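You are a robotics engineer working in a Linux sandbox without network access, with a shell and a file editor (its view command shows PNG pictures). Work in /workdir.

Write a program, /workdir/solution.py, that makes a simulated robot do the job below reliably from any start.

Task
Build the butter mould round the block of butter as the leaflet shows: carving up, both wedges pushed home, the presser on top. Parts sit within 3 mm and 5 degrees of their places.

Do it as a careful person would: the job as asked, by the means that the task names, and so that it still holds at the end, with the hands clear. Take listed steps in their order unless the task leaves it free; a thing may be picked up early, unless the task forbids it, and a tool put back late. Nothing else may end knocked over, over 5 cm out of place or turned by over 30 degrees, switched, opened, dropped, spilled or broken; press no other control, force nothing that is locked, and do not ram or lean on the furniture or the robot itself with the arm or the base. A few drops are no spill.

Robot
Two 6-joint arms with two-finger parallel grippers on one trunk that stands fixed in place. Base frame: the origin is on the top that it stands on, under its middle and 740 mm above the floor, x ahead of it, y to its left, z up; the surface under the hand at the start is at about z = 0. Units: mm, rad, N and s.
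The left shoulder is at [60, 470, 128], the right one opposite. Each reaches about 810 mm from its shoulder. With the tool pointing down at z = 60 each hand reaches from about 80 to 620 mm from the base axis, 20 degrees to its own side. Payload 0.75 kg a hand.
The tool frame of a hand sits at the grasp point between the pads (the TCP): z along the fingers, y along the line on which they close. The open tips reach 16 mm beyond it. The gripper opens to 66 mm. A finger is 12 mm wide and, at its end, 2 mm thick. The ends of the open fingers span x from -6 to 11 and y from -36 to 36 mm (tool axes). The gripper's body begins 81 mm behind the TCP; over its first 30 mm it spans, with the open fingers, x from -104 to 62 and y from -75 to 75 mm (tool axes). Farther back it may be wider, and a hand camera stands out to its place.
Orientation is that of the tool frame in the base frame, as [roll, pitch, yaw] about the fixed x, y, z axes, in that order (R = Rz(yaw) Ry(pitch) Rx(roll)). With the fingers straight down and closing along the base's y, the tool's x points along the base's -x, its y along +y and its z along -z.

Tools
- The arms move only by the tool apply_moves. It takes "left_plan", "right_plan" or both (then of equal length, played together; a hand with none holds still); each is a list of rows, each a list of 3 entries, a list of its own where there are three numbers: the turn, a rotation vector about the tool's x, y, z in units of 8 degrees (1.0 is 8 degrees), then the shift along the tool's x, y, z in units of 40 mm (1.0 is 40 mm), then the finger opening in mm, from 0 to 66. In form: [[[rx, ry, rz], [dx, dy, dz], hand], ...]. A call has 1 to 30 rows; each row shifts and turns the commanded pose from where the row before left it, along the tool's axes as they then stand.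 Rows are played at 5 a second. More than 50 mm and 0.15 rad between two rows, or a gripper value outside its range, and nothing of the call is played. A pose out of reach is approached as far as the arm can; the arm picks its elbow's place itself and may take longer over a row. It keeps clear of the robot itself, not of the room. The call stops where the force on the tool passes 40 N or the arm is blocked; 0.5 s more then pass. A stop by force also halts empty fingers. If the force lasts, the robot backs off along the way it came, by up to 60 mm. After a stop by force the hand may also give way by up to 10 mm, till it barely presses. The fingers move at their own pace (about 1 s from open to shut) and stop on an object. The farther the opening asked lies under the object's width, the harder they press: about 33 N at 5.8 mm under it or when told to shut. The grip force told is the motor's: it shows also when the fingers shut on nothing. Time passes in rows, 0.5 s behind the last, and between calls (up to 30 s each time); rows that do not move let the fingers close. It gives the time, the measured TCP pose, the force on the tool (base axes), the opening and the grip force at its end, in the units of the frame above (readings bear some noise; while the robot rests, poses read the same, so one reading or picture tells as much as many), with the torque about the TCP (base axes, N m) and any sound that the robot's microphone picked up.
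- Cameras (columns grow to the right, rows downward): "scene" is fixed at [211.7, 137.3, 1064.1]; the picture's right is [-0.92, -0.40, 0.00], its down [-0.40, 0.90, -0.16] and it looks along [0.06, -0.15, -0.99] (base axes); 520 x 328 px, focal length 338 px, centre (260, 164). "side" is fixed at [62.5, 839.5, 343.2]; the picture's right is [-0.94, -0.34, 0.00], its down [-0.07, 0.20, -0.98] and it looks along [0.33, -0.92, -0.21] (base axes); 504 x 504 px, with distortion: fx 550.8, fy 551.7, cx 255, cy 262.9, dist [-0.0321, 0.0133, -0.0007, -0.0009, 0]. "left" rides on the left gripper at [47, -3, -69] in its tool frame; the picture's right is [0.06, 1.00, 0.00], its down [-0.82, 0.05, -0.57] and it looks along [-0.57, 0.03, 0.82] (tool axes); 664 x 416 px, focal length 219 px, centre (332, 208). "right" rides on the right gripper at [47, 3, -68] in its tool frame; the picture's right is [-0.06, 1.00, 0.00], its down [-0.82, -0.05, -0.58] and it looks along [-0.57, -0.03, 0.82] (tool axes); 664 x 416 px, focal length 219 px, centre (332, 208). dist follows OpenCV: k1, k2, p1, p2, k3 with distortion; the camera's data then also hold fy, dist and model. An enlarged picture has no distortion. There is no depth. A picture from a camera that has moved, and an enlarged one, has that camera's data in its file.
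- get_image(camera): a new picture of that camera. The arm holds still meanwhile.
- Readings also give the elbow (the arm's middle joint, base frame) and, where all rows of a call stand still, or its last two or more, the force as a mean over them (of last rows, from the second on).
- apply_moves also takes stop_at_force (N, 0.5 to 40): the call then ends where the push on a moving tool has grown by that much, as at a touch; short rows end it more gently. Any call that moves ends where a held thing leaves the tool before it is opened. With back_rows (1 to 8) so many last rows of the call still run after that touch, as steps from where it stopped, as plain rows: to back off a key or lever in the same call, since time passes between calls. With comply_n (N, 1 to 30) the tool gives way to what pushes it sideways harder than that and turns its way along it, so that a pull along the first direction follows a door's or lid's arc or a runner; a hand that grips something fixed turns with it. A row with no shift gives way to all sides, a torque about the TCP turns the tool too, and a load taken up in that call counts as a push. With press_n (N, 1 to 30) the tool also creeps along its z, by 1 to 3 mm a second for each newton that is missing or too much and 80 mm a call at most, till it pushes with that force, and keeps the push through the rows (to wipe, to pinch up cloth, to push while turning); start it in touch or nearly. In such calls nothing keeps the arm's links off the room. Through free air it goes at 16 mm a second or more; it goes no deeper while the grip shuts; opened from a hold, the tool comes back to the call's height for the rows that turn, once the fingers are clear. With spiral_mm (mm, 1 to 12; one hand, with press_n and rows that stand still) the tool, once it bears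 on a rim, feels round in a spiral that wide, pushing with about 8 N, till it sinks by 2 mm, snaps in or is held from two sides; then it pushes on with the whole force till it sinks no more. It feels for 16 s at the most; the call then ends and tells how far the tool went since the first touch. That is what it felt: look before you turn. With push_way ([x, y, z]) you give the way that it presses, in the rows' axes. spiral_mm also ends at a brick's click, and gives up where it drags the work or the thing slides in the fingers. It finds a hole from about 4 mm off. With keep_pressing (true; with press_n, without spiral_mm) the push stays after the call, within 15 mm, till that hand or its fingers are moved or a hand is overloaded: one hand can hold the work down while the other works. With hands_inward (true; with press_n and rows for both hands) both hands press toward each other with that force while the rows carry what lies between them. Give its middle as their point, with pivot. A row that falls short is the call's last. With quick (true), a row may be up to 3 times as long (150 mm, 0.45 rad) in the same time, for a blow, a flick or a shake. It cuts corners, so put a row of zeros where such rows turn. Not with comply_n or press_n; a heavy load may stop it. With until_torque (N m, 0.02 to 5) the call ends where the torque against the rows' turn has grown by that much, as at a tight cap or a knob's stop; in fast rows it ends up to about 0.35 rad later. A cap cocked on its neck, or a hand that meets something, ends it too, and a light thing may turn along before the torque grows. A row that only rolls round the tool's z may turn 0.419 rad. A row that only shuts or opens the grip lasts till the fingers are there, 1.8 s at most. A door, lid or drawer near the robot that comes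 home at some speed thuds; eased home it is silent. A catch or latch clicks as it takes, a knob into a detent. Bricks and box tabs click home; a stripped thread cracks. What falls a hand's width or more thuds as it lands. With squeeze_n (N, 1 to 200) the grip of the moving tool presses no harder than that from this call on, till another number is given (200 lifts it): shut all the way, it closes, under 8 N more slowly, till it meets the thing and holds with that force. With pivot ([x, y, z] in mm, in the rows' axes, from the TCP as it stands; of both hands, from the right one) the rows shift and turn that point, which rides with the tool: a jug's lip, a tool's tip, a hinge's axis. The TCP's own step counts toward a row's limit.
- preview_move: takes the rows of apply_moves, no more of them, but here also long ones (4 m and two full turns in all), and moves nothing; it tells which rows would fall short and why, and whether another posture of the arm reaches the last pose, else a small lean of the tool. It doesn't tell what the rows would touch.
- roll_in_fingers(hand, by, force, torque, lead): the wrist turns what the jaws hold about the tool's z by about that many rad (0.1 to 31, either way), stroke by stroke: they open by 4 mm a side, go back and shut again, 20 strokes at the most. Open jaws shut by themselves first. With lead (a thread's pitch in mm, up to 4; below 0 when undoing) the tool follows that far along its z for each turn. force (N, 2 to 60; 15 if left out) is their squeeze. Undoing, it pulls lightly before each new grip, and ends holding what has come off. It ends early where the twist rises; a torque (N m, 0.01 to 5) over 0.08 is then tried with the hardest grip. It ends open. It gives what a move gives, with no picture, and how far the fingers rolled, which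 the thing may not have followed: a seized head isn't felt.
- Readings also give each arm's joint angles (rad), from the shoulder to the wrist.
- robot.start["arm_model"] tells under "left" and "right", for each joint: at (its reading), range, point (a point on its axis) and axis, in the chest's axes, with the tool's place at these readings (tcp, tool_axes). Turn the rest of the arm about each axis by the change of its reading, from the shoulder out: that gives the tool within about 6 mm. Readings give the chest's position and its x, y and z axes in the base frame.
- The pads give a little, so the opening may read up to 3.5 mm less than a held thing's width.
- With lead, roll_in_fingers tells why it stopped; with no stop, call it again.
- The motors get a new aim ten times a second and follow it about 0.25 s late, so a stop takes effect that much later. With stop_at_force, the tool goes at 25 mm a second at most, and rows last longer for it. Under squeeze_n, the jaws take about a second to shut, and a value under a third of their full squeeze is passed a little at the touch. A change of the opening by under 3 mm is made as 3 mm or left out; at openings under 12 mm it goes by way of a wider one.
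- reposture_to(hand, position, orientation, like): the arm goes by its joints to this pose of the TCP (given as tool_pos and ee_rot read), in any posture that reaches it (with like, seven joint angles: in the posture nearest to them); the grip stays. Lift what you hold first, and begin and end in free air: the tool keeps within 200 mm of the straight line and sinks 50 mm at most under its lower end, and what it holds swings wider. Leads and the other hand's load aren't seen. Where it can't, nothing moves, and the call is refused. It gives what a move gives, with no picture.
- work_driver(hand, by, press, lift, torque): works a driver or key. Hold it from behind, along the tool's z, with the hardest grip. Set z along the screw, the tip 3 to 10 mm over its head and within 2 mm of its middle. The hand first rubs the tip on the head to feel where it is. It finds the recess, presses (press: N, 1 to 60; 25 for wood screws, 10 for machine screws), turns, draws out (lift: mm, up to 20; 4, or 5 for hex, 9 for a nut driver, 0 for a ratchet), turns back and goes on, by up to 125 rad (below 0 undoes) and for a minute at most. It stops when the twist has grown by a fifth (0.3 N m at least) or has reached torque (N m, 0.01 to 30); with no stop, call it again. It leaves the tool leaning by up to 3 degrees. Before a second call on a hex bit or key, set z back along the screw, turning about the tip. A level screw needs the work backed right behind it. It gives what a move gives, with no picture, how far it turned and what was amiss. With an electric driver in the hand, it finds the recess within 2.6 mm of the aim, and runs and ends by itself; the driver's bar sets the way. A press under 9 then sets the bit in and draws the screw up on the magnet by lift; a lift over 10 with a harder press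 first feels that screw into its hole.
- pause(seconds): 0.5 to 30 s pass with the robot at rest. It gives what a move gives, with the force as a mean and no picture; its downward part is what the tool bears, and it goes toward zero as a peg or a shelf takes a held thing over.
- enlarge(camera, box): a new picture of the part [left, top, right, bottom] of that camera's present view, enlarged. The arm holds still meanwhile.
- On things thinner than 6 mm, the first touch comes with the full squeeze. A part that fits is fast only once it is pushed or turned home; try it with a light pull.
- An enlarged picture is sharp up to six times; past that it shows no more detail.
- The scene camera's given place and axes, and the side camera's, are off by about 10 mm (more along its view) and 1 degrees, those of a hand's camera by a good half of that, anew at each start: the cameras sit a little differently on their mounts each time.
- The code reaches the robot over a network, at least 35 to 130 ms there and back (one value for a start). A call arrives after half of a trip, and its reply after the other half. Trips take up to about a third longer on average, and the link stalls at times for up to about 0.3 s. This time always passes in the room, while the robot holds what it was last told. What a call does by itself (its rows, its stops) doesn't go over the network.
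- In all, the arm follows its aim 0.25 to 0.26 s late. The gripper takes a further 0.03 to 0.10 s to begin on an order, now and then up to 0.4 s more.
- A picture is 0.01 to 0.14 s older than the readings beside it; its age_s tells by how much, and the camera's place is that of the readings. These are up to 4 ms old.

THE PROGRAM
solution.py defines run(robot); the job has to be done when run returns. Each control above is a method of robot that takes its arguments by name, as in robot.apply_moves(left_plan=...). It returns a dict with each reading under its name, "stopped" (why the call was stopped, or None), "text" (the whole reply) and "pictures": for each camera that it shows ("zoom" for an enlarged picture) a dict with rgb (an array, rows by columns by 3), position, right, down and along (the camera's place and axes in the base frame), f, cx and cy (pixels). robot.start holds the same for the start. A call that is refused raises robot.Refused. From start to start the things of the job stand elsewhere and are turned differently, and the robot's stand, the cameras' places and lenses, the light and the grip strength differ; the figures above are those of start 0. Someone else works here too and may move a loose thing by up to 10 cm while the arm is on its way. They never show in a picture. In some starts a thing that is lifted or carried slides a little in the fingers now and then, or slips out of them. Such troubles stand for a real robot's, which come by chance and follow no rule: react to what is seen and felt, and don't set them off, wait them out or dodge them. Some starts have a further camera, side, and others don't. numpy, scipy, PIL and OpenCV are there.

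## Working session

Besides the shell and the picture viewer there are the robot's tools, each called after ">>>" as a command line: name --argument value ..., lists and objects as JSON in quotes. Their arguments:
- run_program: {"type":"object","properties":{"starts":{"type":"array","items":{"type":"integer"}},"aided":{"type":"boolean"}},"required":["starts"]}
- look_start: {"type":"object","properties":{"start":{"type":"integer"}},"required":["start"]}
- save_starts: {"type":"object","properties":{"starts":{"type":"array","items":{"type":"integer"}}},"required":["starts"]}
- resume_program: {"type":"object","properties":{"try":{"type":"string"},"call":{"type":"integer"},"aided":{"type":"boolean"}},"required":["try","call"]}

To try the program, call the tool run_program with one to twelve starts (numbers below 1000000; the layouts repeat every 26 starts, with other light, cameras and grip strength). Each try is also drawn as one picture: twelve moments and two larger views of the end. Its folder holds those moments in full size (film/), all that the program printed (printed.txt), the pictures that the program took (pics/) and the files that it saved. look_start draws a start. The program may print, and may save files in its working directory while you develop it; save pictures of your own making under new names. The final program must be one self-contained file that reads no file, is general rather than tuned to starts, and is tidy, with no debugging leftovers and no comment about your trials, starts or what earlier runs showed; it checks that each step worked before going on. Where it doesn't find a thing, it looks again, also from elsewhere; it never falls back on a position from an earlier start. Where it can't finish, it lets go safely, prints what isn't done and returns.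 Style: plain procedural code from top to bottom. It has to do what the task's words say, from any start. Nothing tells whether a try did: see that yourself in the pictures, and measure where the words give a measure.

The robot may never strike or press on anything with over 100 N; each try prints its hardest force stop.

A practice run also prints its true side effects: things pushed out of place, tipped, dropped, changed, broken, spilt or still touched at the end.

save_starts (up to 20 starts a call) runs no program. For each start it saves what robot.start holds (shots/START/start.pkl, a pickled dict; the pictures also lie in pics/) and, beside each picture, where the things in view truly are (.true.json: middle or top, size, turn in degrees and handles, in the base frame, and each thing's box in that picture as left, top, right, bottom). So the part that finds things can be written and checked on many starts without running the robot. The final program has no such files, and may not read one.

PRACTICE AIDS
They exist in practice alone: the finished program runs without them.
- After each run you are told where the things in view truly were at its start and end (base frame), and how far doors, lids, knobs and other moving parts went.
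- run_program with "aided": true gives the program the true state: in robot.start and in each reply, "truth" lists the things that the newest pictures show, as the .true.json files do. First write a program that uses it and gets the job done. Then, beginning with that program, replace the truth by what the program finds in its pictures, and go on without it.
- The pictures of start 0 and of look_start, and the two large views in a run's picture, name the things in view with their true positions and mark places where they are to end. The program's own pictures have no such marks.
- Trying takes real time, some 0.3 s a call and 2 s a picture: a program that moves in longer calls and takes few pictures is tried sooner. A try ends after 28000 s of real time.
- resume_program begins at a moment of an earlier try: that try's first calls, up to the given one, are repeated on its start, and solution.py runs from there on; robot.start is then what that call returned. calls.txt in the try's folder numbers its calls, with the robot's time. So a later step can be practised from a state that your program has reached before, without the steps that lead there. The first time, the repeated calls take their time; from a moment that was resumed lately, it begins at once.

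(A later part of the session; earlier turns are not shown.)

>>> run_program --starts '[71003,123457,208811,314159,401122,487660,555013,620047,733331,808085,900019,987654]'

```text
start 71003: the program ran to its end; ended at 1100 s after 637 calls; force stops 0; side effects: none; picture: runs/063_start71003/film.png
truly, at the start (base frame, mm): butter mould bed middle [360.0, 183.0, 32.0], turned 20.0 degrees; carved wheat plate middle [101.0, 220.0, 8.0], turned -86.0 degrees; block of cold butter middle [213.0, 559.0, 28.0], turned -66.0 degrees; grooved side board middle [350.0, 419.0, 61.0], turned -92.0 degrees; grooved side board middle [402.0, 417.0, 61.0], turned -92.0 degrees; end board middle [302.0, 7.0, 48.0], turned -5.0 degrees; end board middle [353.0, 2.0, 48.0], turned -5.0 degrees; wedge middle [435.0, -265.0, 57.0], turned -86.0 degrees; tie bar middle [234.0, -122.0, 8.0], turned -60.0 degrees; wedge middle [440.0, -327.0, 57.0], turned -86.0 degrees; tie bar middle [475.0, -142.0, 8.0], turned 90.0 degrees; presser middle [231.0, -237.0, 30.0], turned -31.0 degrees; short drying block middle [328.0, 4.0, 12.0], turned -95.0 degrees; long drying block middle [376.0, 418.0, 12.0], turned -92.0 degrees; leaflet middle [625.0, 193.0, 133.0], turned -87.0 degrees; wedge block middle [438.0, -296.0, 18.0], turned -86.0 degrees
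truly, at the end (base frame, mm): butter mould bed middle [358.0, 182.0, 32.0], turned 19.0 degrees; carved wheat plate middle [358.0, 182.0, 26.0], turned -161.0 degrees; block of cold butter middle [359.0, 183.0, 55.0], turned 19.0 degrees; grooved side board middle [370.0, 148.0, 65.0], turned -161.0 degrees; grooved side board middle [346.0, 216.0, 65.0], turned 19.0 degrees; end board middle [296.0, 160.0, 58.0], turned -160.0 degrees; end board middle [420.0, 204.0, 58.0], turned 19.0 degrees; wedge middle [342.0, 227.0, 67.0], turned 19.0 degrees; tie bar middle [282.0, 156.0, 105.0], turned 20.0 degrees; wedge middle [375.0, 137.0, 67.0], turned 19.0 degrees; tie bar middle [433.0, 209.0, 105.0], turned -160.0 degrees; presser middle [358.0, 183.0, 107.0], turned 19.0 degrees; butter slab middle [238.0, 494.0, 3.0], turned -101.0 degrees; long drying block middle [373.0, 418.0, 12.0], turned -92.0 degrees; wedge block middle [437.0, -296.0, 18.0], turned -86.0 degrees
c637 Done: the mould is built.
real 1295 s, cpu 214 s seated 11 looks 99

start 123457: the program ran to its end; ended at 1115 s after 715 calls; force stops 0; side effects: none; picture: runs/063_start123457/film.png
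truly, at the start (base frame, mm): butter mould bed middle [387.0, -50.0, 32.0], turned -1.0 degrees; carved wheat plate middle [150.0, 98.0, 8.0], turned -144.0 degrees; block of cold butter middle [208.0, 402.0, 26.0], turned 101.0 degrees; grooved side board middle [415.0, 191.0, 61.0], turned -98.0 degrees; grooved side board middle [466.0, 184.0, 61.0], turned -98.0 degrees; end board middle [497.0, -188.0, 48.0], turned -26.0 degrees; end board middle [544.0, -210.0, 48.0], turned -26.0 degrees; wedge middle [436.0, -326.0, 57.0], turned -91.0 degrees; tie bar middle [102.0, -298.0, 8.0], turned 88.0 degrees; wedge middle [435.0, -388.0, 57.0], turned -91.0 degrees; tie bar middle [258.0, -204.0, 8.0], turned 154.0 degrees; presser middle [348.0, -205.0, 30.0], turned -78.0 degrees; wedge block middle [436.0, -357.0, 18.0], turned -91.0 degrees; long drying block middle [440.0, 188.0, 12.0], turned -98.0 degrees; leaflet middle [616.0, 107.0, 133.0], turned -91.0 degrees; butter slab middle [167.0, 309.0, 3.0], turned -96.0 degrees
truly, at the end (base frame, mm): butter mould bed middle [388.0, -50.0, 32.0], turned -1.0 degrees; carved wheat plate middle [388.0, -49.0, 26.0], turned 179.0 degrees; block of cold butter middle [388.0, -51.0, 55.0], turned -1.0 degrees; grooved side board middle [387.0, -86.0, 65.0], turned 179.0 degrees; grooved side board middle [388.0, -14.0, 65.0], turned -1.0 degrees; end board middle [453.0, -51.0, 58.0], turned -1.0 degrees; end board middle [322.0, -49.0, 58.0], turned -1.0 degrees; wedge middle [386.0, -98.0, 67.0], turned -1.0 degrees; tie bar middle [467.0, -51.0, 105.0], turned -1.0 degrees; wedge middle [389.0, -2.0, 67.0], turned -1.0 degrees; tie bar middle [307.0, -48.0, 105.0], turned 180.0 degrees; presser middle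 [389.0, -51.0, 107.0], turned -1.0 degrees; butter slab middle [167.0, 309.0, 3.0], turned -96.0 degrees; wedge block middle [434.0, -358.0, 18.0], turned -91.0 degrees
c118 Trouble: the butter does not sit right
c352 Trouble: the right hand met something
c715 Done: the mould is built.
real 1313 s, cpu 170 s seated 11 looks 111

start 208811: the program ran to its end; ended at 1430 s after 1015 calls; force stops 0; side effects: none; picture: runs/063_start208811/film.png
truly, at the start (base frame, mm): butter mould bed middle [257.0, 56.0, 32.0], turned -78.0 degrees; carved wheat plate middle [240.0, 285.0, 8.0], turned 49.0 degrees; block of cold butter middle [226.0, 490.0, 28.0], turned -132.0 degrees; grooved side board middle [409.0, 255.0, 61.0], turned -79.0 degrees; grooved side board middle [460.0, 264.0, 61.0], turned -79.0 degrees; end board middle [378.0, -137.0, 48.0], turned 10.0 degrees; end board middle [429.0, -128.0, 48.0], turned 10.0 degrees; wedge middle [401.0, -235.0, 57.0], turned -88.0 degrees; tie bar middle [573.0, -169.0, 8.0], turned -88.0 degrees; wedge middle [403.0, -297.0, 57.0], turned -88.0 degrees; tie bar middle [149.0, -132.0, 8.0], turned -17.0 degrees; presser middle [283.0, -308.0, 30.0], turned 97.0 degrees; long drying block middle [434.0, 259.0, 12.0], turned -79.0 degrees; wedge block middle [402.0, -266.0, 18.0], turned -88.0 degrees; leaflet middle [615.0, 161.0, 133.0], turned -90.0 degrees; short drying block middle [403.0, -132.0, 12.0], turned -80.0 degrees
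truly, at the end (base frame, mm): butter mould bed middle [257.0, 55.0, 32.0], turned -78.0 degrees; carved wheat plate middle [257.0, 55.0, 26.0], turned 102.0 degrees; block of cold butter middle [257.0, 55.0, 55.0], turned 102.0 degrees; grooved side board middle [221.0, 49.0, 65.0], turned 102.0 degrees; grooved side board middle [292.0, 63.0, 65.0], turned -79.0 degrees; end board middle [243.0, 120.0, 58.0], turned -78.0 degrees; end board middle [349.0, -66.0, 27.0], turned 101.0 degrees; wedge middle [401.0, -235.0, 57.0], turned -88.0 degrees; tie bar middle [573.0, -169.0, 8.0], turned -88.0 degrees; wedge middle [403.0, -297.0, 57.0], turned -88.0 degrees; tie bar middle [149.0, -132.0, 8.0], turned -17.0 degrees; presser middle [283.0, -308.0, 30.0], turned 97.0 degrees; butter slab middle [271.0, 470.0, 3.0], turned -100.0 degrees; wedge block middle [402.0, -266.0, 18.0], turned -88.0 degrees; long drying block middle [434.0, 260.0, 12.0], turned -79.0 degrees
c77   STOP 77 stopped in row 8 (left hand): the held thing left the tool; the commanded pose is now the measured one | t: 123.6 left_t
c77 Trouble: the butter slipped out of the left hand
c196 Trouble: the butter does not sit right
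c420   SOUND 420 thud
c420   STOP 420 stopped in row 18 (right hand): the held thing left the tool; the commanded pose is now the measured one | t: 650.4 lef
c420 Trouble: the end board slipped out of the right hand
c473 Trouble: neither hand can take the end board
c523 Trouble: neither hand can take the end board
c572 Trouble: neither hand can take the end board
c621 Trouble: neither hand can take the end board
c671 Trouble: neither hand can take the end board
c721 Trouble: neither hand can take the end board
c770 Trouble: neither hand can take the end board
c818 Trouble: neither hand can take the end board
c868 Trouble: neither hand can take the end board
c917 Trouble: neither hand can take the end board
c967 Trouble: neither hand can take the end board
c1015 Trouble: neither hand can take the end board
c1015 Not done: end board, wedge, tie bar, presser
real 1598 s, cpu 357 s seated 5 looks 61

start 314159: the program ran to its end; ended at 1052 s after 688 calls; force stops 0; side effects: none; picture: runs/063_start314159/film.png
truly, at the start (base frame, mm): butter mould bed middle [364.0, 99.0, 32.0], turned 127.0 degrees; carved wheat plate middle [205.0, 294.0, 8.0], turned -8.0 degrees; block of cold butter middle [216.0, 530.0, 28.0], turned -80.0 degrees; grooved side board middle [384.0, 419.0, 61.0], turned -110.0 degrees; grooved side board middle [433.0, 401.0, 61.0], turned -110.0 degrees; end board middle [333.0, -139.0, 48.0], turned 5.0 degrees; end board middle [385.0, -135.0, 48.0], turned 5.0 degrees; wedge middle [476.0, -253.0, 57.0], turned -100.0 degrees; tie bar middle [212.0, -306.0, 8.0], turned 33.0 degrees; wedge middle [465.0, -314.0, 57.0], turned -100.0 degrees; tie bar middle [136.0, -64.0, 8.0], turned 154.0 degrees; presser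 middle [127.0, 171.0, 30.0], turned -101.0 degrees; short drying block middle [359.0, -137.0, 12.0], turned -85.0 degrees; wedge block middle [471.0, -283.0, 18.0], turned -100.0 degrees; leaflet middle [610.0, 28.0, 133.0], turned -87.0 degrees; long drying block middle [409.0, 410.0, 12.0], turned -110.0 degrees
truly, at the end (base frame, mm): butter mould bed middle [366.0, 99.0, 32.0], turned 126.0 degrees; carved wheat plate middle [366.0, 98.0, 26.0], turned -53.0 degrees; block of cold butter middle [366.0, 99.0, 55.0], turned -54.0 degrees; grooved side board middle [336.0, 78.0, 65.0], turned 126.0 degrees; grooved side board middle [394.0, 120.0, 65.0], turned -54.0 degrees; end board middle [327.0, 152.0, 58.0], turned -54.0 degrees; end board middle [404.0, 47.0, 58.0], turned -54.0 degrees; wedge middle [326.0, 71.0, 67.0], turned -54.0 degrees; tie bar middle [317.0, 163.0, 105.0], turned 126.0 degrees; wedge middle [403.0, 128.0, 67.0], turned -54.0 degrees; tie bar middle [413.0, 34.0, 105.0], turned -54.0 degrees; presser middle [365.0, 98.0, 107.0], turned 127.0 degrees; butter slab middle [216.0, 459.0, 3.0], turned -92.0 degrees; long drying block middle [404.0, 411.0, 12.0], turned -110.0 degrees; wedge block middle [468.0, -285.0, 18.0], turned -99.0 degrees
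c108   STOP 108 stopped in row 24 (left hand): the held thing left the tool; the commanded pose is now the measured one | t: 164.6 left
c108 Trouble: the butter slipped out of the left hand
c688 Done: the mould is built.
real 1203 s, cpu 154 s seated 11 looks 97

start 401122: the program ran to its end; ended at 1001 s after 650 calls; force stops 0; side effects: none; picture: runs/063_start401122/film.png
truly, at the start (base frame, mm): butter mould bed middle [360.0, 38.0, 32.0], turned 63.0 degrees; carved wheat plate middle [161.0, 21.0, 8.0], turned -88.0 degrees; block of cold butter middle [168.0, 340.0, 27.0], turned 40.0 degrees; grooved side board middle [383.0, 327.0, 61.0], turned -99.0 degrees; grooved side board middle [435.0, 319.0, 61.0], turned -99.0 degrees; end board middle [379.0, -234.0, 48.0], turned 13.0 degrees; end board middle [429.0, -222.0, 48.0], turned 13.0 degrees; wedge middle [424.0, -360.0, 57.0], turned -119.0 degrees; tie bar middle [193.0, -328.0, 8.0], turned 109.0 degrees; wedge middle [394.0, -414.0, 57.0], turned -119.0 degrees; tie bar middle [218.0, -433.0, 8.0], turned -178.0 degrees; presser middle [100.0, -125.0, 30.0], turned 4.0 degrees; short drying block middle [404.0, -228.0, 12.0], turned -77.0 degrees; wedge block middle [409.0, -387.0, 18.0], turned -119.0 degrees; leaflet middle [636.0, -108.0, 133.0], turned -94.0 degrees; long drying block middle [409.0, 323.0, 12.0], turned -99.0 degrees
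truly, at the end (base frame, mm): butter mould bed middle [361.0, 39.0, 32.0], turned 63.0 degrees; carved wheat plate middle [361.0, 38.0, 26.0], turned -117.0 degrees; block of cold butter middle [361.0, 38.0, 55.0], turned -117.0 degrees; grooved side board middle [393.0, 23.0, 65.0], turned -117.0 degrees; grooved side board middle [329.0, 55.0, 65.0], turned 63.0 degrees; end board middle [331.0, -20.0, 58.0], turned 63.0 degrees; end board middle [390.0, 97.0, 58.0], turned 63.0 degrees; wedge middle [318.0, 59.0, 67.0], turned 63.0 degrees; tie bar middle [398.0, 111.0, 105.0], turned 63.0 degrees; wedge middle [404.0, 18.0, 67.0], turned -117.0 degrees; tie bar middle [325.0, -32.0, 105.0], turned -117.0 degrees; presser middle [360.0, 39.0, 107.0], turned 63.0 degrees; butter slab middle [199.0, 300.0, 3.0], turned -121.0 degrees; wedge block middle [406.0, -387.0, 18.0], turned -120.0 degrees; long drying block middle [408.0, 323.0, 12.0], turned -99.0 degrees; short drying block middle [403.0, -228.0, 12.0], turned -77.0 degrees
c34 Trouble: the plate is not where it was
c650 Done: the mould is built.
real 1209 s, cpu 178 s seated 11 looks 99

start 487660: the program ran to its end; ended at 984 s after 645 calls; force stops 0; side effects: none; picture: runs/063_start487660/film.png
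truly, at the start (base frame, mm): butter mould bed middle [220.0, -32.0, 32.0], turned -172.0 degrees; carved wheat plate middle [224.0, 122.0, 8.0], turned 175.0 degrees; block of cold butter middle [252.0, 345.0, 28.0], turned -174.0 degrees; grooved side board middle [389.0, 289.0, 61.0], turned -101.0 degrees; grooved side board middle [440.0, 279.0, 61.0], turned -101.0 degrees; end board middle [284.0, -243.0, 48.0], turned 3.0 degrees; end board middle [336.0, -240.0, 48.0], turned 3.0 degrees; wedge middle [443.0, -268.0, 57.0], turned -62.0 degrees; tie bar middle [348.0, -400.0, 8.0], turned 172.0 degrees; wedge middle [472.0, -322.0, 57.0], turned -62.0 degrees; tie bar middle [226.0, -372.0, 8.0], turned 57.0 degrees; presser middle [446.0, -91.0, 30.0], turned 40.0 degrees; short drying block middle [310.0, -241.0, 12.0], turned -87.0 degrees; wedge block middle [458.0, -295.0, 18.0], turned -62.0 degrees; long drying block middle [415.0, 284.0, 12.0], turned -101.0 degrees; leaflet middle [656.0, -25.0, 133.0], turned -89.0 degrees
truly, at the end (base frame, mm): butter mould bed middle [220.0, -32.0, 32.0], turned -172.0 degrees; carved wheat plate middle [221.0, -32.0, 26.0], turned -172.0 degrees; block of cold butter middle [220.0, -31.0, 55.0], turned -172.0 degrees; grooved side board middle [226.0, -67.0, 65.0], turned -172.0 degrees; grooved side board middle [215.0, 4.0, 65.0], turned 8.0 degrees; end board middle [285.0, -23.0, 58.0], turned -172.0 degrees; end board middle [156.0, -41.0, 58.0], turned 8.0 degrees; wedge middle [214.0, 16.0, 67.0], turned -172.0 degrees; tie bar middle [300.0, -20.0, 105.0], turned 8.0 degrees; wedge middle [227.0, -79.0, 67.0], turned -172.0 degrees; tie bar middle [141.0, -42.0, 105.0], turned -172.0 degrees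; presser middle [222.0, -33.0, 107.0], turned 8.0 degrees; butter slab middle [283.0, 326.0, 3.0], turned -84.0 degrees; short drying block middle [309.0, -242.0, 12.0], turned -87.0 degrees; long drying block middle [414.0, 285.0, 12.0], turned -101.0 degrees; wedge block middle [456.0, -296.0, 18.0], turned -63.0 degrees
c463 Trouble: the tie bar is not where it was
c645 Done: the mould is built.
real 1158 s, cpu 154 s seated 11 looks 99

start 555013: the program ran to its end; ended at 973 s after 601 calls; force stops 0; side effects: none; picture: runs/063_start555013/film.png
truly, at the start (base frame, mm): butter mould bed middle [294.0, 66.0, 32.0], turned 97.0 degrees; carved wheat plate middle [249.0, 263.0, 8.0], turned -105.0 degrees; block of cold butter middle [102.0, 234.0, 22.0], turned 82.0 degrees; grooved side board middle [419.0, 316.0, 61.0], turned -78.0 degrees; grooved side board middle [470.0, 327.0, 61.0], turned -78.0 degrees; end board middle [409.0, -136.0, 48.0], turned 11.0 degrees; end board middle [460.0, -126.0, 48.0], turned 11.0 degrees; wedge middle [442.0, -276.0, 57.0], turned -96.0 degrees; tie bar middle [78.0, -318.0, 8.0], turned 126.0 degrees; wedge middle [435.0, -337.0, 57.0], turned -96.0 degrees; tie bar middle [335.0, -264.0, 8.0], turned 150.0 degrees; presser middle [211.0, -134.0, 30.0], turned -29.0 degrees; short drying block middle [434.0, -131.0, 12.0], turned -79.0 degrees; wedge block middle [439.0, -307.0, 18.0], turned -96.0 degrees; long drying block middle [445.0, 321.0, 12.0], turned -78.0 degrees; leaflet middle [629.0, 11.0, 133.0], turned -89.0 degrees
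truly, at the end (base frame, mm): butter mould bed middle [295.0, 66.0, 32.0], turned 97.0 degrees; carved wheat plate middle [295.0, 65.0, 26.0], turned -83.0 degrees; block of cold butter middle [294.0, 65.0, 55.0], turned 97.0 degrees; grooved side board middle [259.0, 62.0, 65.0], turned 97.0 degrees; grooved side board middle [330.0, 71.0, 65.0], turned -83.0 degrees; end board middle [302.0, 1.0, 58.0], turned -83.0 degrees; end board middle [287.0, 131.0, 58.0], turned 97.0 degrees; wedge middle [342.0, 71.0, 67.0], turned -83.0 degrees; tie bar middle [304.0, -13.0, 105.0], turned -83.0 degrees; wedge middle [247.0, 60.0, 67.0], turned 97.0 degrees; tie bar middle [285.0, 145.0, 105.0], turned -82.0 degrees; presser middle [294.0, 65.0, 107.0], turned 97.0 degrees; butter slab middle [270.0, 420.0, 3.0], turned -90.0 degrees; wedge block middle [437.0, -306.0, 18.0], turned -96.0 degrees; long drying block middle [442.0, 322.0, 12.0], turned -78.0 degrees
c601 Done: the mould is built.
real 1204 s, cpu 179 s seated 11 looks 96

start 620047: the program ran to its end; ended at 912 s after 561 calls; force stops 0; side effects: none; picture: runs/063_start620047/film.png
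truly, at the start (base frame, mm): butter mould bed middle [246.0, 21.0, 32.0], turned 25.0 degrees; carved wheat plate middle [193.0, 245.0, 8.0], turned -88.0 degrees; block of cold butter middle [222.0, 457.0, 28.0], turned -109.0 degrees; grooved side board middle [428.0, 344.0, 61.0], turned -89.0 degrees; grooved side board middle [480.0, 346.0, 61.0], turned -89.0 degrees; end board middle [426.0, -156.0, 48.0], turned -13.0 degrees; end board middle [477.0, -167.0, 48.0], turned -13.0 degrees; wedge middle [391.0, -276.0, 57.0], turned -104.0 degrees; tie bar middle [563.0, -298.0, 8.0], turned 8.0 degrees; wedge middle [375.0, -336.0, 57.0], turned -104.0 degrees; tie bar middle [257.0, -373.0, 8.0], turned -8.0 degrees; presser middle [241.0, -214.0, 30.0], turned -178.0 degrees; wedge block middle [383.0, -306.0, 18.0], turned -104.0 degrees; short drying block middle [451.0, -161.0, 12.0], turned -103.0 degrees; leaflet middle [633.0, 8.0, 133.0], turned -94.0 degrees; long drying block middle [454.0, 345.0, 12.0], turned -89.0 degrees
truly, at the end (base frame, mm): butter mould bed middle [246.0, 22.0, 32.0], turned 25.0 degrees; carved wheat plate middle [246.0, 23.0, 26.0], turned -155.0 degrees; block of cold butter middle [246.0, 23.0, 55.0], turned 25.0 degrees; grooved side board middle [231.0, 55.0, 65.0], turned 25.0 degrees; grooved side board middle [261.0, -10.0, 65.0], turned -155.0 degrees; end board middle [305.0, 50.0, 58.0], turned 25.0 degrees; end board middle [187.0, -5.0, 58.0], turned 25.0 degrees; wedge middle [225.0, 65.0, 67.0], turned -155.0 degrees; tie bar middle [319.0, 57.0, 105.0], turned 24.0 degrees; wedge middle [266.0, -21.0, 67.0], turned 25.0 degrees; tie bar middle [173.0, -11.0, 105.0], turned -155.0 degrees; presser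 middle [247.0, 22.0, 107.0], turned -155.0 degrees; butter slab middle [216.0, 430.0, 3.0], turned -82.0 degrees; wedge block middle [382.0, -306.0, 18.0], turned -104.0 degrees; long drying block middle [453.0, 345.0, 12.0], turned -88.0 degrees
c561 Done: the mould is built.
real 985 s, cpu 102 s seated 11 looks 85

start 733331: the program ran to its end; ended at 1445 s after 874 calls; force stops 1, the hardest at 40 N; side effects: none; picture: runs/063_start733331/film.png
truly, at the start (base frame, mm): butter mould bed middle [364.0, 99.0, 32.0], turned 127.0 degrees; carved wheat plate middle [205.0, 294.0, 8.0], turned -8.0 degrees; block of cold butter middle [216.0, 529.0, 28.0], turned -80.0 degrees; grooved side board middle [384.0, 419.0, 61.0], turned -110.0 degrees; grooved side board middle [433.0, 401.0, 61.0], turned -110.0 degrees; end board middle [333.0, -139.0, 48.0], turned 5.0 degrees; end board middle [385.0, -135.0, 48.0], turned 5.0 degrees; wedge middle [476.0, -253.0, 57.0], turned -100.0 degrees; tie bar middle [212.0, -306.0, 8.0], turned 33.0 degrees; wedge middle [465.0, -314.0, 57.0], turned -100.0 degrees; tie bar middle [136.0, -64.0, 8.0], turned 154.0 degrees; presser middle [128.0, 171.0, 30.0], turned -101.0 degrees; short drying block middle [359.0, -137.0, 12.0], turned -85.0 degrees; wedge block middle [470.0, -284.0, 18.0], turned -100.0 degrees; leaflet middle [610.0, 28.0, 133.0], turned -87.0 degrees; long drying block middle [409.0, 410.0, 12.0], turned -110.0 degrees
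truly, at the end (base frame, mm): butter mould bed middle [365.0, 100.0, 32.0], turned 127.0 degrees; carved wheat plate middle [365.0, 101.0, 26.0], turned -53.0 degrees; block of cold butter middle [366.0, 100.0, 55.0], turned 126.0 degrees; grooved side board middle [337.0, 78.0, 65.0], turned 127.0 degrees; grooved side board middle [394.0, 121.0, 65.0], turned -53.0 degrees; end board middle [327.0, 152.0, 58.0], turned 127.0 degrees; end board middle [405.0, 48.0, 58.0], turned -53.0 degrees; wedge middle [327.0, 72.0, 67.0], turned -53.0 degrees; tie bar middle [317.0, 164.0, 105.0], turned 127.0 degrees; wedge middle [403.0, 130.0, 67.0], turned -53.0 degrees; tie bar middle [415.0, 35.0, 105.0], turned -53.0 degrees; presser middle [365.0, 100.0, 107.0], turned 127.0 degrees; butter slab middle [217.0, 459.0, 3.0], turned -92.0 degrees; long drying block middle [406.0, 410.0, 12.0], turned -111.0 degrees; wedge block middle [470.0, -286.0, 18.0], turned -100.0 degrees
c123 Trouble: the left hand cannot reach that far
c161 Trouble: the butter and the mould do not look as expected
c183 Trouble: the butter is not where it was
c205 Trouble: the butter is not where it was
c233   STOP 233 stopped in row 2 (right hand): the force on the tool passed its limit at 40 N (the readings are from after the stop); t
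c305 Trouble: the butter and the mould do not look as expected
c874 Done: the mould is built.
real 1670 s, cpu 272 s seated 11 looks 120

start 808085: the program ran to its end; ended at 898 s after 592 calls; force stops 0; side effects: none; picture: runs/063_start808085/film.png
truly, at the start (base frame, mm): butter mould bed middle [257.0, 56.0, 32.0], turned -78.0 degrees; carved wheat plate middle [240.0, 285.0, 8.0], turned 49.0 degrees; block of cold butter middle [226.0, 490.0, 28.0], turned -132.0 degrees; grooved side board middle [409.0, 255.0, 61.0], turned -79.0 degrees; grooved side board middle [460.0, 264.0, 61.0], turned -79.0 degrees; end board middle [378.0, -137.0, 48.0], turned 10.0 degrees; end board middle [429.0, -128.0, 48.0], turned 10.0 degrees; wedge middle [401.0, -235.0, 57.0], turned -88.0 degrees; tie bar middle [573.0, -169.0, 8.0], turned -88.0 degrees; wedge middle [403.0, -297.0, 57.0], turned -88.0 degrees; tie bar middle [149.0, -132.0, 8.0], turned -17.0 degrees; presser middle [283.0, -308.0, 30.0], turned 97.0 degrees; long drying block middle [434.0, 259.0, 12.0], turned -79.0 degrees; leaflet middle [615.0, 161.0, 133.0], turned -90.0 degrees; wedge block middle [402.0, -266.0, 18.0], turned -88.0 degrees; butter slab middle [271.0, 470.0, 3.0], turned -100.0 degrees
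truly, at the end (base frame, mm): butter mould bed middle [257.0, 56.0, 32.0], turned -78.0 degrees; carved wheat plate middle [256.0, 56.0, 26.0], turned -78.0 degrees; block of cold butter middle [257.0, 57.0, 55.0], turned 101.0 degrees; grooved side board middle [292.0, 64.0, 65.0], turned -78.0 degrees; grooved side board middle [221.0, 49.0, 65.0], turned 102.0 degrees; end board middle [243.0, 121.0, 58.0], turned 102.0 degrees; end board middle [270.0, -7.0, 58.0], turned -78.0 degrees; wedge middle [304.0, 65.0, 67.0], turned 102.0 degrees; tie bar middle [272.0, -22.0, 105.0], turned -78.0 degrees; wedge middle [209.0, 47.0, 67.0], turned -78.0 degrees; tie bar middle [240.0, 135.0, 105.0], turned -78.0 degrees; presser middle [256.0, 56.0, 107.0], turned -79.0 degrees; butter slab middle [271.0, 470.0, 3.0], turned -100.0 degrees; wedge block middle [401.0, -267.0, 18.0], turned -89.0 degrees; long drying block middle [432.0, 260.0, 12.0], turned -79.0 degrees
c592 Done: the mould is built.
real 1148 s, cpu 161 s seated 11 looks 91

start 900019: the program ran to its end; ended at 950 s after 622 calls; force stops 0; side effects: none; picture: runs/063_start900019/film.png
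truly, at the start (base frame, mm): butter mould bed middle [394.0, -76.0, 32.0], turned 172.0 degrees; carved wheat plate middle [143.0, -14.0, 8.0], turned 118.0 degrees; block of cold butter middle [182.0, 284.0, 28.0], turned -130.0 degrees; grooved side board middle [416.0, 227.0, 61.0], turned -63.0 degrees; grooved side board middle [463.0, 251.0, 61.0], turned -63.0 degrees; end board middle [328.0, -229.0, 48.0], turned -18.0 degrees; end board middle [378.0, -245.0, 48.0], turned -18.0 degrees; wedge middle [479.0, -391.0, 57.0], turned -105.0 degrees; tie bar middle [192.0, -206.0, 8.0], turned 150.0 degrees; wedge middle [463.0, -451.0, 57.0], turned -105.0 degrees; tie bar middle [189.0, -341.0, 8.0], turned -83.0 degrees; presser middle [336.0, -455.0, 30.0], turned 168.0 degrees; short drying block middle [353.0, -237.0, 12.0], turned -108.0 degrees; long drying block middle [440.0, 239.0, 12.0], turned -63.0 degrees; leaflet middle [654.0, -31.0, 133.0], turned -93.0 degrees; butter slab middle [211.0, 287.0, 3.0], turned -108.0 degrees
truly, at the end (base frame, mm): butter mould bed middle [394.0, -75.0, 32.0], turned 171.0 degrees; carved wheat plate middle [394.0, -75.0, 26.0], turned -8.0 degrees; block of cold butter middle [394.0, -76.0, 55.0], turned 172.0 degrees; grooved side board middle [388.0, -111.0, 65.0], turned 171.0 degrees; grooved side board middle [399.0, -40.0, 65.0], turned -9.0 degrees; end board middle [329.0, -66.0, 58.0], turned 171.0 degrees; end board middle [458.0, -85.0, 58.0], turned -9.0 degrees; wedge middle [402.0, -28.0, 67.0], turned -9.0 degrees; tie bar middle [314.0, -63.0, 105.0], turned 171.0 degrees; wedge middle [386.0, -122.0, 67.0], turned -9.0 degrees; tie bar middle [474.0, -87.0, 105.0], turned 171.0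 degrees; presser middle [394.0, -76.0, 107.0], turned 172.0 degrees; butter slab middle [211.0, 287.0, 3.0], turned -108.0 degrees; wedge block middle [468.0, -423.0, 18.0], turned -106.0 degrees; short drying block middle [350.0, -239.0, 12.0], turned -109.0 degrees
c622 Done: the mould is built.
real 1041 s, cpu 123 s seated 11 looks 95

start 987654: the program ran to its end; ended at 1006 s after 658 calls; force stops 0; side effects: none; picture: runs/063_start987654/film.png
truly, at the start (base frame, mm): butter mould bed middle [394.0, -98.0, 32.0], turned 136.0 degrees; carved wheat plate middle [138.0, 24.0, 8.0], turned 148.0 degrees; block of cold butter middle [189.0, 319.0, 28.0], turned -167.0 degrees; grooved side board middle [383.0, 177.0, 61.0], turned -81.0 degrees; grooved side board middle [434.0, 186.0, 61.0], turned -81.0 degrees; end board middle [397.0, -335.0, 48.0], turned 2.0 degrees; end board middle [449.0, -334.0, 48.0], turned 2.0 degrees; wedge middle [414.0, -434.0, 57.0], turned -94.0 degrees; tie bar middle [252.0, -542.0, 8.0], turned -162.0 degrees; wedge middle [410.0, -496.0, 57.0], turned -94.0 degrees; tie bar middle [304.0, -301.0, 8.0], turned 172.0 degrees; presser middle [159.0, -311.0, 30.0], turned 28.0 degrees; wedge block middle [412.0, -465.0, 18.0], turned -94.0 degrees; short drying block middle [423.0, -335.0, 12.0], turned -88.0 degrees; long drying block middle [409.0, 181.0, 12.0], turned -81.0 degrees; butter slab middle [191.0, 276.0, 3.0], turned -109.0 degrees
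truly, at the end (base frame, mm): butter mould bed middle [395.0, -98.0, 32.0], turned 136.0 degrees; carved wheat plate middle [395.0, -97.0, 26.0], turned 136.0 degrees; block of cold butter middle [394.0, -98.0, 55.0], turned -44.0 degrees; grooved side board middle [370.0, -124.0, 65.0], turned 136.0 degrees; grooved side board middle [420.0, -72.0, 65.0], turned -44.0 degrees; end board middle [348.0, -52.0, 58.0], turned -44.0 degrees; end board middle [441.0, -143.0, 58.0], turned -44.0 degrees; wedge middle [429.0, -64.0, 67.0], turned -44.0 degrees; tie bar middle [452.0, -154.0, 105.0], turned -44.0 degrees; wedge middle [362.0, -133.0, 67.0], turned -44.0 degrees; tie bar middle [338.0, -42.0, 105.0], turned -44.0 degrees; presser middle [395.0, -98.0, 107.0], turned -44.0 degrees; wedge block middle [409.0, -466.0, 18.0], turned -94.0 degrees; butter slab middle [191.0, 276.0, 3.0], turned -109.0 degrees; short drying block middle [421.0, -335.0, 12.0], turned -88.0 degrees
c121 Trouble: the butter does not sit right
c658 Done: the mould is built.
real 1125 s, cpu 143 s seated 11 looks 101
```

```bash
cd /workdir; d=runs/063_start208811; awk '/slipped out of the right/{f=1} f' $d/log.txt | cut -c1-200 | head -24; ls $d/*.pkl | tr '\n' ' '; ls $d/film
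```

```text
Trouble: the end board slipped out of the right hand
LOSTAT end board 2 [346.9 -69.3 152.5|-5.3 -2.7 -123.7] from [422.9 -132.0 8.0|0.1 -0.0 -79.8]
LOCATE c448 end board 2 0.86 3 [344.4 -69.1  27.1] yaw -119 tilt 93 z 18..36 8s
LOCATE c473 end board 2 0.90 4 [344.2 -69.   27.1] yaw -119 tilt 93 z 18..36 8s
PLAN c473 none for {'end board 2'} 0s
Trouble: neither hand can take the end board
LOSTAT end board 2 [378.7 -88.1 29.1|51.4 -93.6 -85.7] from [422.9 -132.0 8.0|0.1 -0.0 -79.8]
LOCATE c498 end board 2 0.87 3 [344.3 -69.2  27.2] yaw -119 tilt 93 z 18..36 7s
LOCATE c523 end board 2 0.90 4 [344.2 -69.2  27.2] yaw 61 tilt 93 z 18..36 5s
PLAN c523 none for {'end board 2'} 0s
Trouble: neither hand can take the end board
LOSTAT end board 2 [378.7 -88.4 29.3|-85.0 -46.8 49.0] from [422.9 -132.0 8.0|0.1 -0.0 -79.8]
LOCATE c548 end board 2 0.86 3 [344.1 -69.3  27.1] yaw 61 tilt 93 z 18..36 5s
LOCATE c572 end board 2 0.94 4 [343.9 -69.3  27.1] yaw 61 tilt 93 z 18..36 5s
PLAN c572 none for {'end board 2'} 0s
Trouble: neither hand can take the end board
LOSTAT end board 2 [378.4 -88.4 29.1|-85.0 -46.7 49.1] from [422.9 -132.0 8.0|0.1 -0.0 -79.8]
LOCATE c597 end board 2 0.86 3 [344.2 -69.1  27.2] yaw -119 tilt 93 z 19..36 5s
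LOCATE c621 end board 2 0.89 4 [344.1 -69.1  27.1] yaw 61 tilt 93 z 18..36 5s
PLAN c621 none for {'end board 2'} 0s
Trouble: neither hand can take the end board
LOSTAT end board 2 [378.6 -88.3 29.2|-85.0 -46.7 49.0] from [422.9 -132.0 8.0|0.1 -0.0 -79.8]
LOCATE c646 end board 2 0.87 3 [343.9 -69.5  27.1] yaw 61 tilt 93 z 18..36 5s
LOCATE c671 end board 2 0.89 4 [343.8 -69.5  27. ] yaw -119 tilt 93 z 18..36 4s
runs/063_start208811/locate1015.pkl runs/063_start208811/locate105.pkl runs/063_start208811/locate128.pkl runs/063_start208811/locate448.pkl runs/063_start208811/locate473.pkl runs/063_start208811/locate498.pkl runs/063_start208811/locate523.pkl runs/063_start208811/locate548.pkl runs/063_start208811/locate572.pkl runs/063_start208811/locate597.pkl runs/063_start208811/locate621.pkl runs/063_start208811/locate646.pkl runs/063_start208811/locate671.pkl runs/063_start208811/locate696.pkl runs/063_start208811/locate721.pkl runs/063_start208811/locate746.pkl runs/063_start208811/locate770.pkl runs/063_start208811/locate795.pkl runs/063_start208811/locate818.pkl runs/063_start208811/locate843.pkl runs/063_start208811/locate868.pkl runs/063_start208811/locate893.pkl runs/063_start208811/locate917.pkl runs/063_start208811/locate942.pkl runs/063_start208811/locate967.pkl runs/063_start208811/locate992.pkl runs/063_start208811/looks.pkl runs/063_start208811/state028.pkl runs/063_start208811/state062.pkl runs/063_start208811/state077.pkl runs/063_start208811/state1015.pkl runs/063_start208811/state128.pkl runs/063_start208811/state196.pkl runs/063_start208811/state209.pkl runs/063_start208811/state251.pkl runs/063_start208811/state300.pkl runs/063_start208811/state356.pkl runs/063_start208811/state399.pkl runs/063_start208811/state420.pkl runs/063_start208811/state473.pkl runs/063_start208811/state523.pkl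 runs/063_start208811/state572.pkl runs/063_start208811/state621.pkl runs/063_start208811/state671.pkl runs/063_start208811/state721.pkl runs/063_start208811/state770.pkl runs/063_start208811/state818.pkl runs/063_start208811/state868.pkl runs/063_start208811/state917.pkl runs/063_start208811/state967.pkl 00_0s.png
01_82s.png
02_253s.png
03_474s.png
04_727s.png
05_855s.png
06_982s.png
07_1172s.png
08_1238s.png
09_1303s.png
10_1371s.png
11_1430s.png
```

View /workdir/runs/063_start208811/film.png

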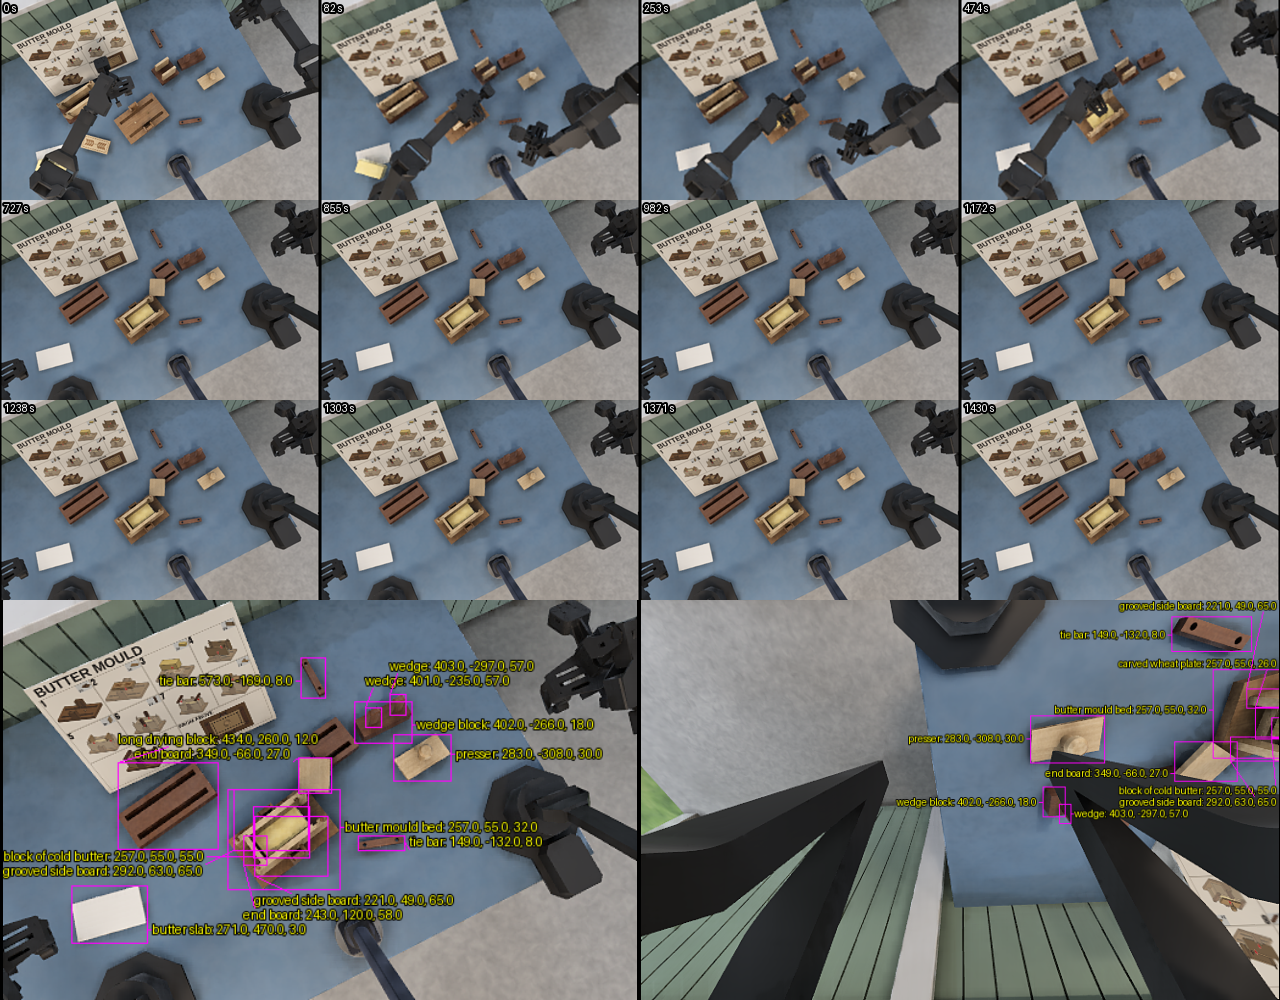

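```bash
cd /workdir && d=runs/063_start733331; awk '/PLAN c.* butter/{f=1} /PLAN c.* side board/{exit} f' $d/log.txt | sed 's/ go .*//' | grep -v "^SEARCH" | cut -c1-175 | head -60
```

```text
PLAN c65 butter left 3.9 at[ 0.  0. 33.] z[ 0.5 -0.2 -0.8] x[ 0.9 -0.   0.5] 86s
  look007 c71  0.92 v0.92 l[-2.3 1.7 2.1|-0.1 -0.3 -0.0] go
  look008 c73  0.95 v0.95
  look009 c75  0.95 v0.95
  look010 c85  0.55 v0.71,0.83 / 0.71 v0.81,0.88 l[0.5 -0.5 -1.4|-0.6 -0.2 -0.3] r[1.1 -0.4 -0.5|-0.1 0.1 -0.1] g[-1.8 -0.2 5.4|-5.1 -0.4 2.3]
  look011 c93  0.76 v0.85,0.88
      misfit 3.8 3.0 [0.8 -3.6 -0.7|-3.6 -0.6 0.0]
  look012 c101  0.87 v0.89,0.92
      misfit 3.4 1.9 [-2.0 -2.7 0.4|-1.8 0.7 0.1]
  look013 c109  0.84 v0.88,0.89
      misfit 1.4 1.4 [0.8 -1.1 1.3|-0.0 -0.1 -0.1]
  look014 c113  0.84 v0.90,0.90
      misfit 0.9 0.5 [0.2 0.8 -0.2|0.4 0.1 0.1]
  look015 c117  0.83 v0.93,0.86
      misfit 1.9 0.4 [1.2 0.5 0.1|-0.1 0.3 -0.6]
      misfit 1.2 1.6 [-0.2 0.9 0.6|0.2 0.9 -0.2]
  look016 c123  0.94 v0.95,0.90
      misfit 0.9 1.7 [-0.2 0.8 -0.6|0.5 -1.0 -0.1]
Trouble: the left hand cannot reach that far
  look017 c125  0.96 v0.96 go
PLAN c138 butter right 9.2 at[12.  0. 24.] z[-0.8  0.1 -0.6] x[-0.6  0.   0.8] FROM at[-0.  0. 38.] z[ 0.5 -0.  -0.9] x[ 0.9 -0.   0.5] [200.0 0.0 110.0|0.0 0.0 -60.0] 3s
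  look018 c143  0.93 v0.95 r[-0.4 -0.3 1.3|-0.3 -0.2 -0.1] g[-1.6 0.2 5.7|-11.7 3.5 -0.2] go
  look019 c145  0.92 v0.94
  look020 c147  0.95 v0.97
  look021 c161 FAILED 0.08 v0.17,0.75 / 0.22 v0.38,0.70 / 0.20 v0.37,0.75 r[0.0 0.0 0.0|0.0 -0.0 -0.0] l[0.0 -0.0 0.0|-0.0 0.0 -0.0] g[0.0 0.0 0.0|0.0 0.0 0.0]
Trouble: the butter and the mould do not look as expected
  look022 c162  0.06 v0.06 / 0.24 v0.24 / 0.61 v0.61 / 0.35 v0.35 go
PLAN c175 butter left 2.1 at[ 0.  0. 33.] z[ 0.2  0.  -1. ] x[-1.   0.  -0.2] FROM at[28. -1.  0.] z[-0.6 -0.  -0.8] x[-0.8 -0.   0.6] [200.0 0.0 110.0|0.0 0.0 -30.0] 7s
  look023 c181 FAILED 0.21 v0.26 / 0.13 v0.13 / 0.11 v0.11 l[0.0 0.0 0.0|0.0 0.0 0.0] g[26.5 1.2 -7.1|-6.0 13.6 0.8] go
Trouble: the butter is not where it was
  look024 c184  0.04 v0.04 / 0.71 v0.71 / 0.71 v0.71 / 0.53 v0.53 / 0.58 v0.58
PLAN c198 butter left 3.9 at[-6.  0. 33.] z[ 0.5  0.  -0.9] x[-0.9  0.  -0.5] FROM at[31. -0. -1.] z[-0.3  0.  -1. ] x[-1.   0.   0.3] [200.0 -90.0 110.0|-0.0 -0.0 -120.0] 9s
  look025 c203 FAILED 0.26 v0.32 / 0.38 v0.35 / 0.23 v0.23 l[-0.0 -0.0 0.0|-0.0 -0.0 0.0] g[24.5 -0.1 -16.8|-5.1 35.2 0.9] go
Trouble: the butter is not where it was
  look026 c206  0.71 v0.71 / 0.71 v0.71 / 0.71 v0.71 / 0.71 v0.71 / 0.71 v0.71 / 0.71 v0.71 / 0.71 v0.71 / 0.71 v0.71
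  STOP 233 stopped in row 2 (right hand): the force on the tool passed its limit at 40 N (the readings are from after the stop); the commanded pose is now the measured one | t
LOSTAT butter [345.3 -352.9 22.6|-1.4 -4.6 -95.9] from [206.2 530.2 0.2|-0.0 0.9 -80.3]
LOCATE c262 butter 0.85 3 [ 334.2 -388.5   60.3] yaw 22 tilt 90 z 4..117 11s
LOCATE c286 butter 0.58 4 [ 336.1 -389.2   56.6] yaw -23 tilt 90 z 0..113 13s
PLAN c286 butter right 4.3 at[-0.  0. 33.] z[-0.5  0.2 -0.8] x[-0.9  0.   0.5] 98s
  look027 c291  0.82 v0.82 r[0.1 -0.0 -1.2|0.1 -0.0 -0.0]
  look028 c293  0.83 v0.83
  look029 c295  0.79 v0.79
  look030 c305 FAILED 0.13 v0.28,0.75 / 0.17 v0.40,0.79 / 0.22 v0.43,0.79 r[-0.0 0.0 0.0|0.0 -0.0 0.0] l[-0.0 0.0 0.0|0.0 0.0 0.0] g[0.0 0.0 0.0|0.0 0.0 0.0]
Trouble: the butter and the mould do not look as expected
  look031 c307 FAILED 0.10 v0.10 / 0.15 v0.15 / 0.18 v0.18 / 0.16 v0.16 go
PLAN c334 butter right 4.2 at[-0.  0. 33.] z[ 0.5 -0.2 -0.8] x[-0.9  0.  -0.5] 41s
  look032 c337  0.97 v0.97 r[-2.9 0.2 1.9|-0.3 -0.3 -0.1]
  look033 c339  0.94 v0.94
  look034 c341  0.96 v0.96
  look035 c351  0.72 v0.77,0.87 / 0.80 v0.88,0.87 r[1.5 1.1 0.2|-0.2 0.1 -0.1] l[0.2 0.1 -1.0|0.1 -0.0 0.1] g[2.3 -0.2 3.1|3.0 0.3 1.7]
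  look036 c354  0.86 v0.92,0.89
      misfit 1.6 1.1 [1.4 0.1 0.5|0.7 0.2 0.4]
  look037 c357  0.87 v0.92,0.89
      misfit 1.0 1.5 [0.7 -0.2 -1.4|0.2 0.0 0.2]
  look038 c361  0.87 v0.92,0.89
      misfit 1.3 1.5 [-1.1 -0.5 1.4|-0.1 -0.0 -0.1]
      misfit 2.7 7.7 [-2.5 -0.4 7.5|0.0 0.2 -0.2]
  look039 c370  0.85 v0.92,0.88
      misfit 2.1 1.8 [1.4 1.5 1.3|0.6 -0.2 -0.0]
```

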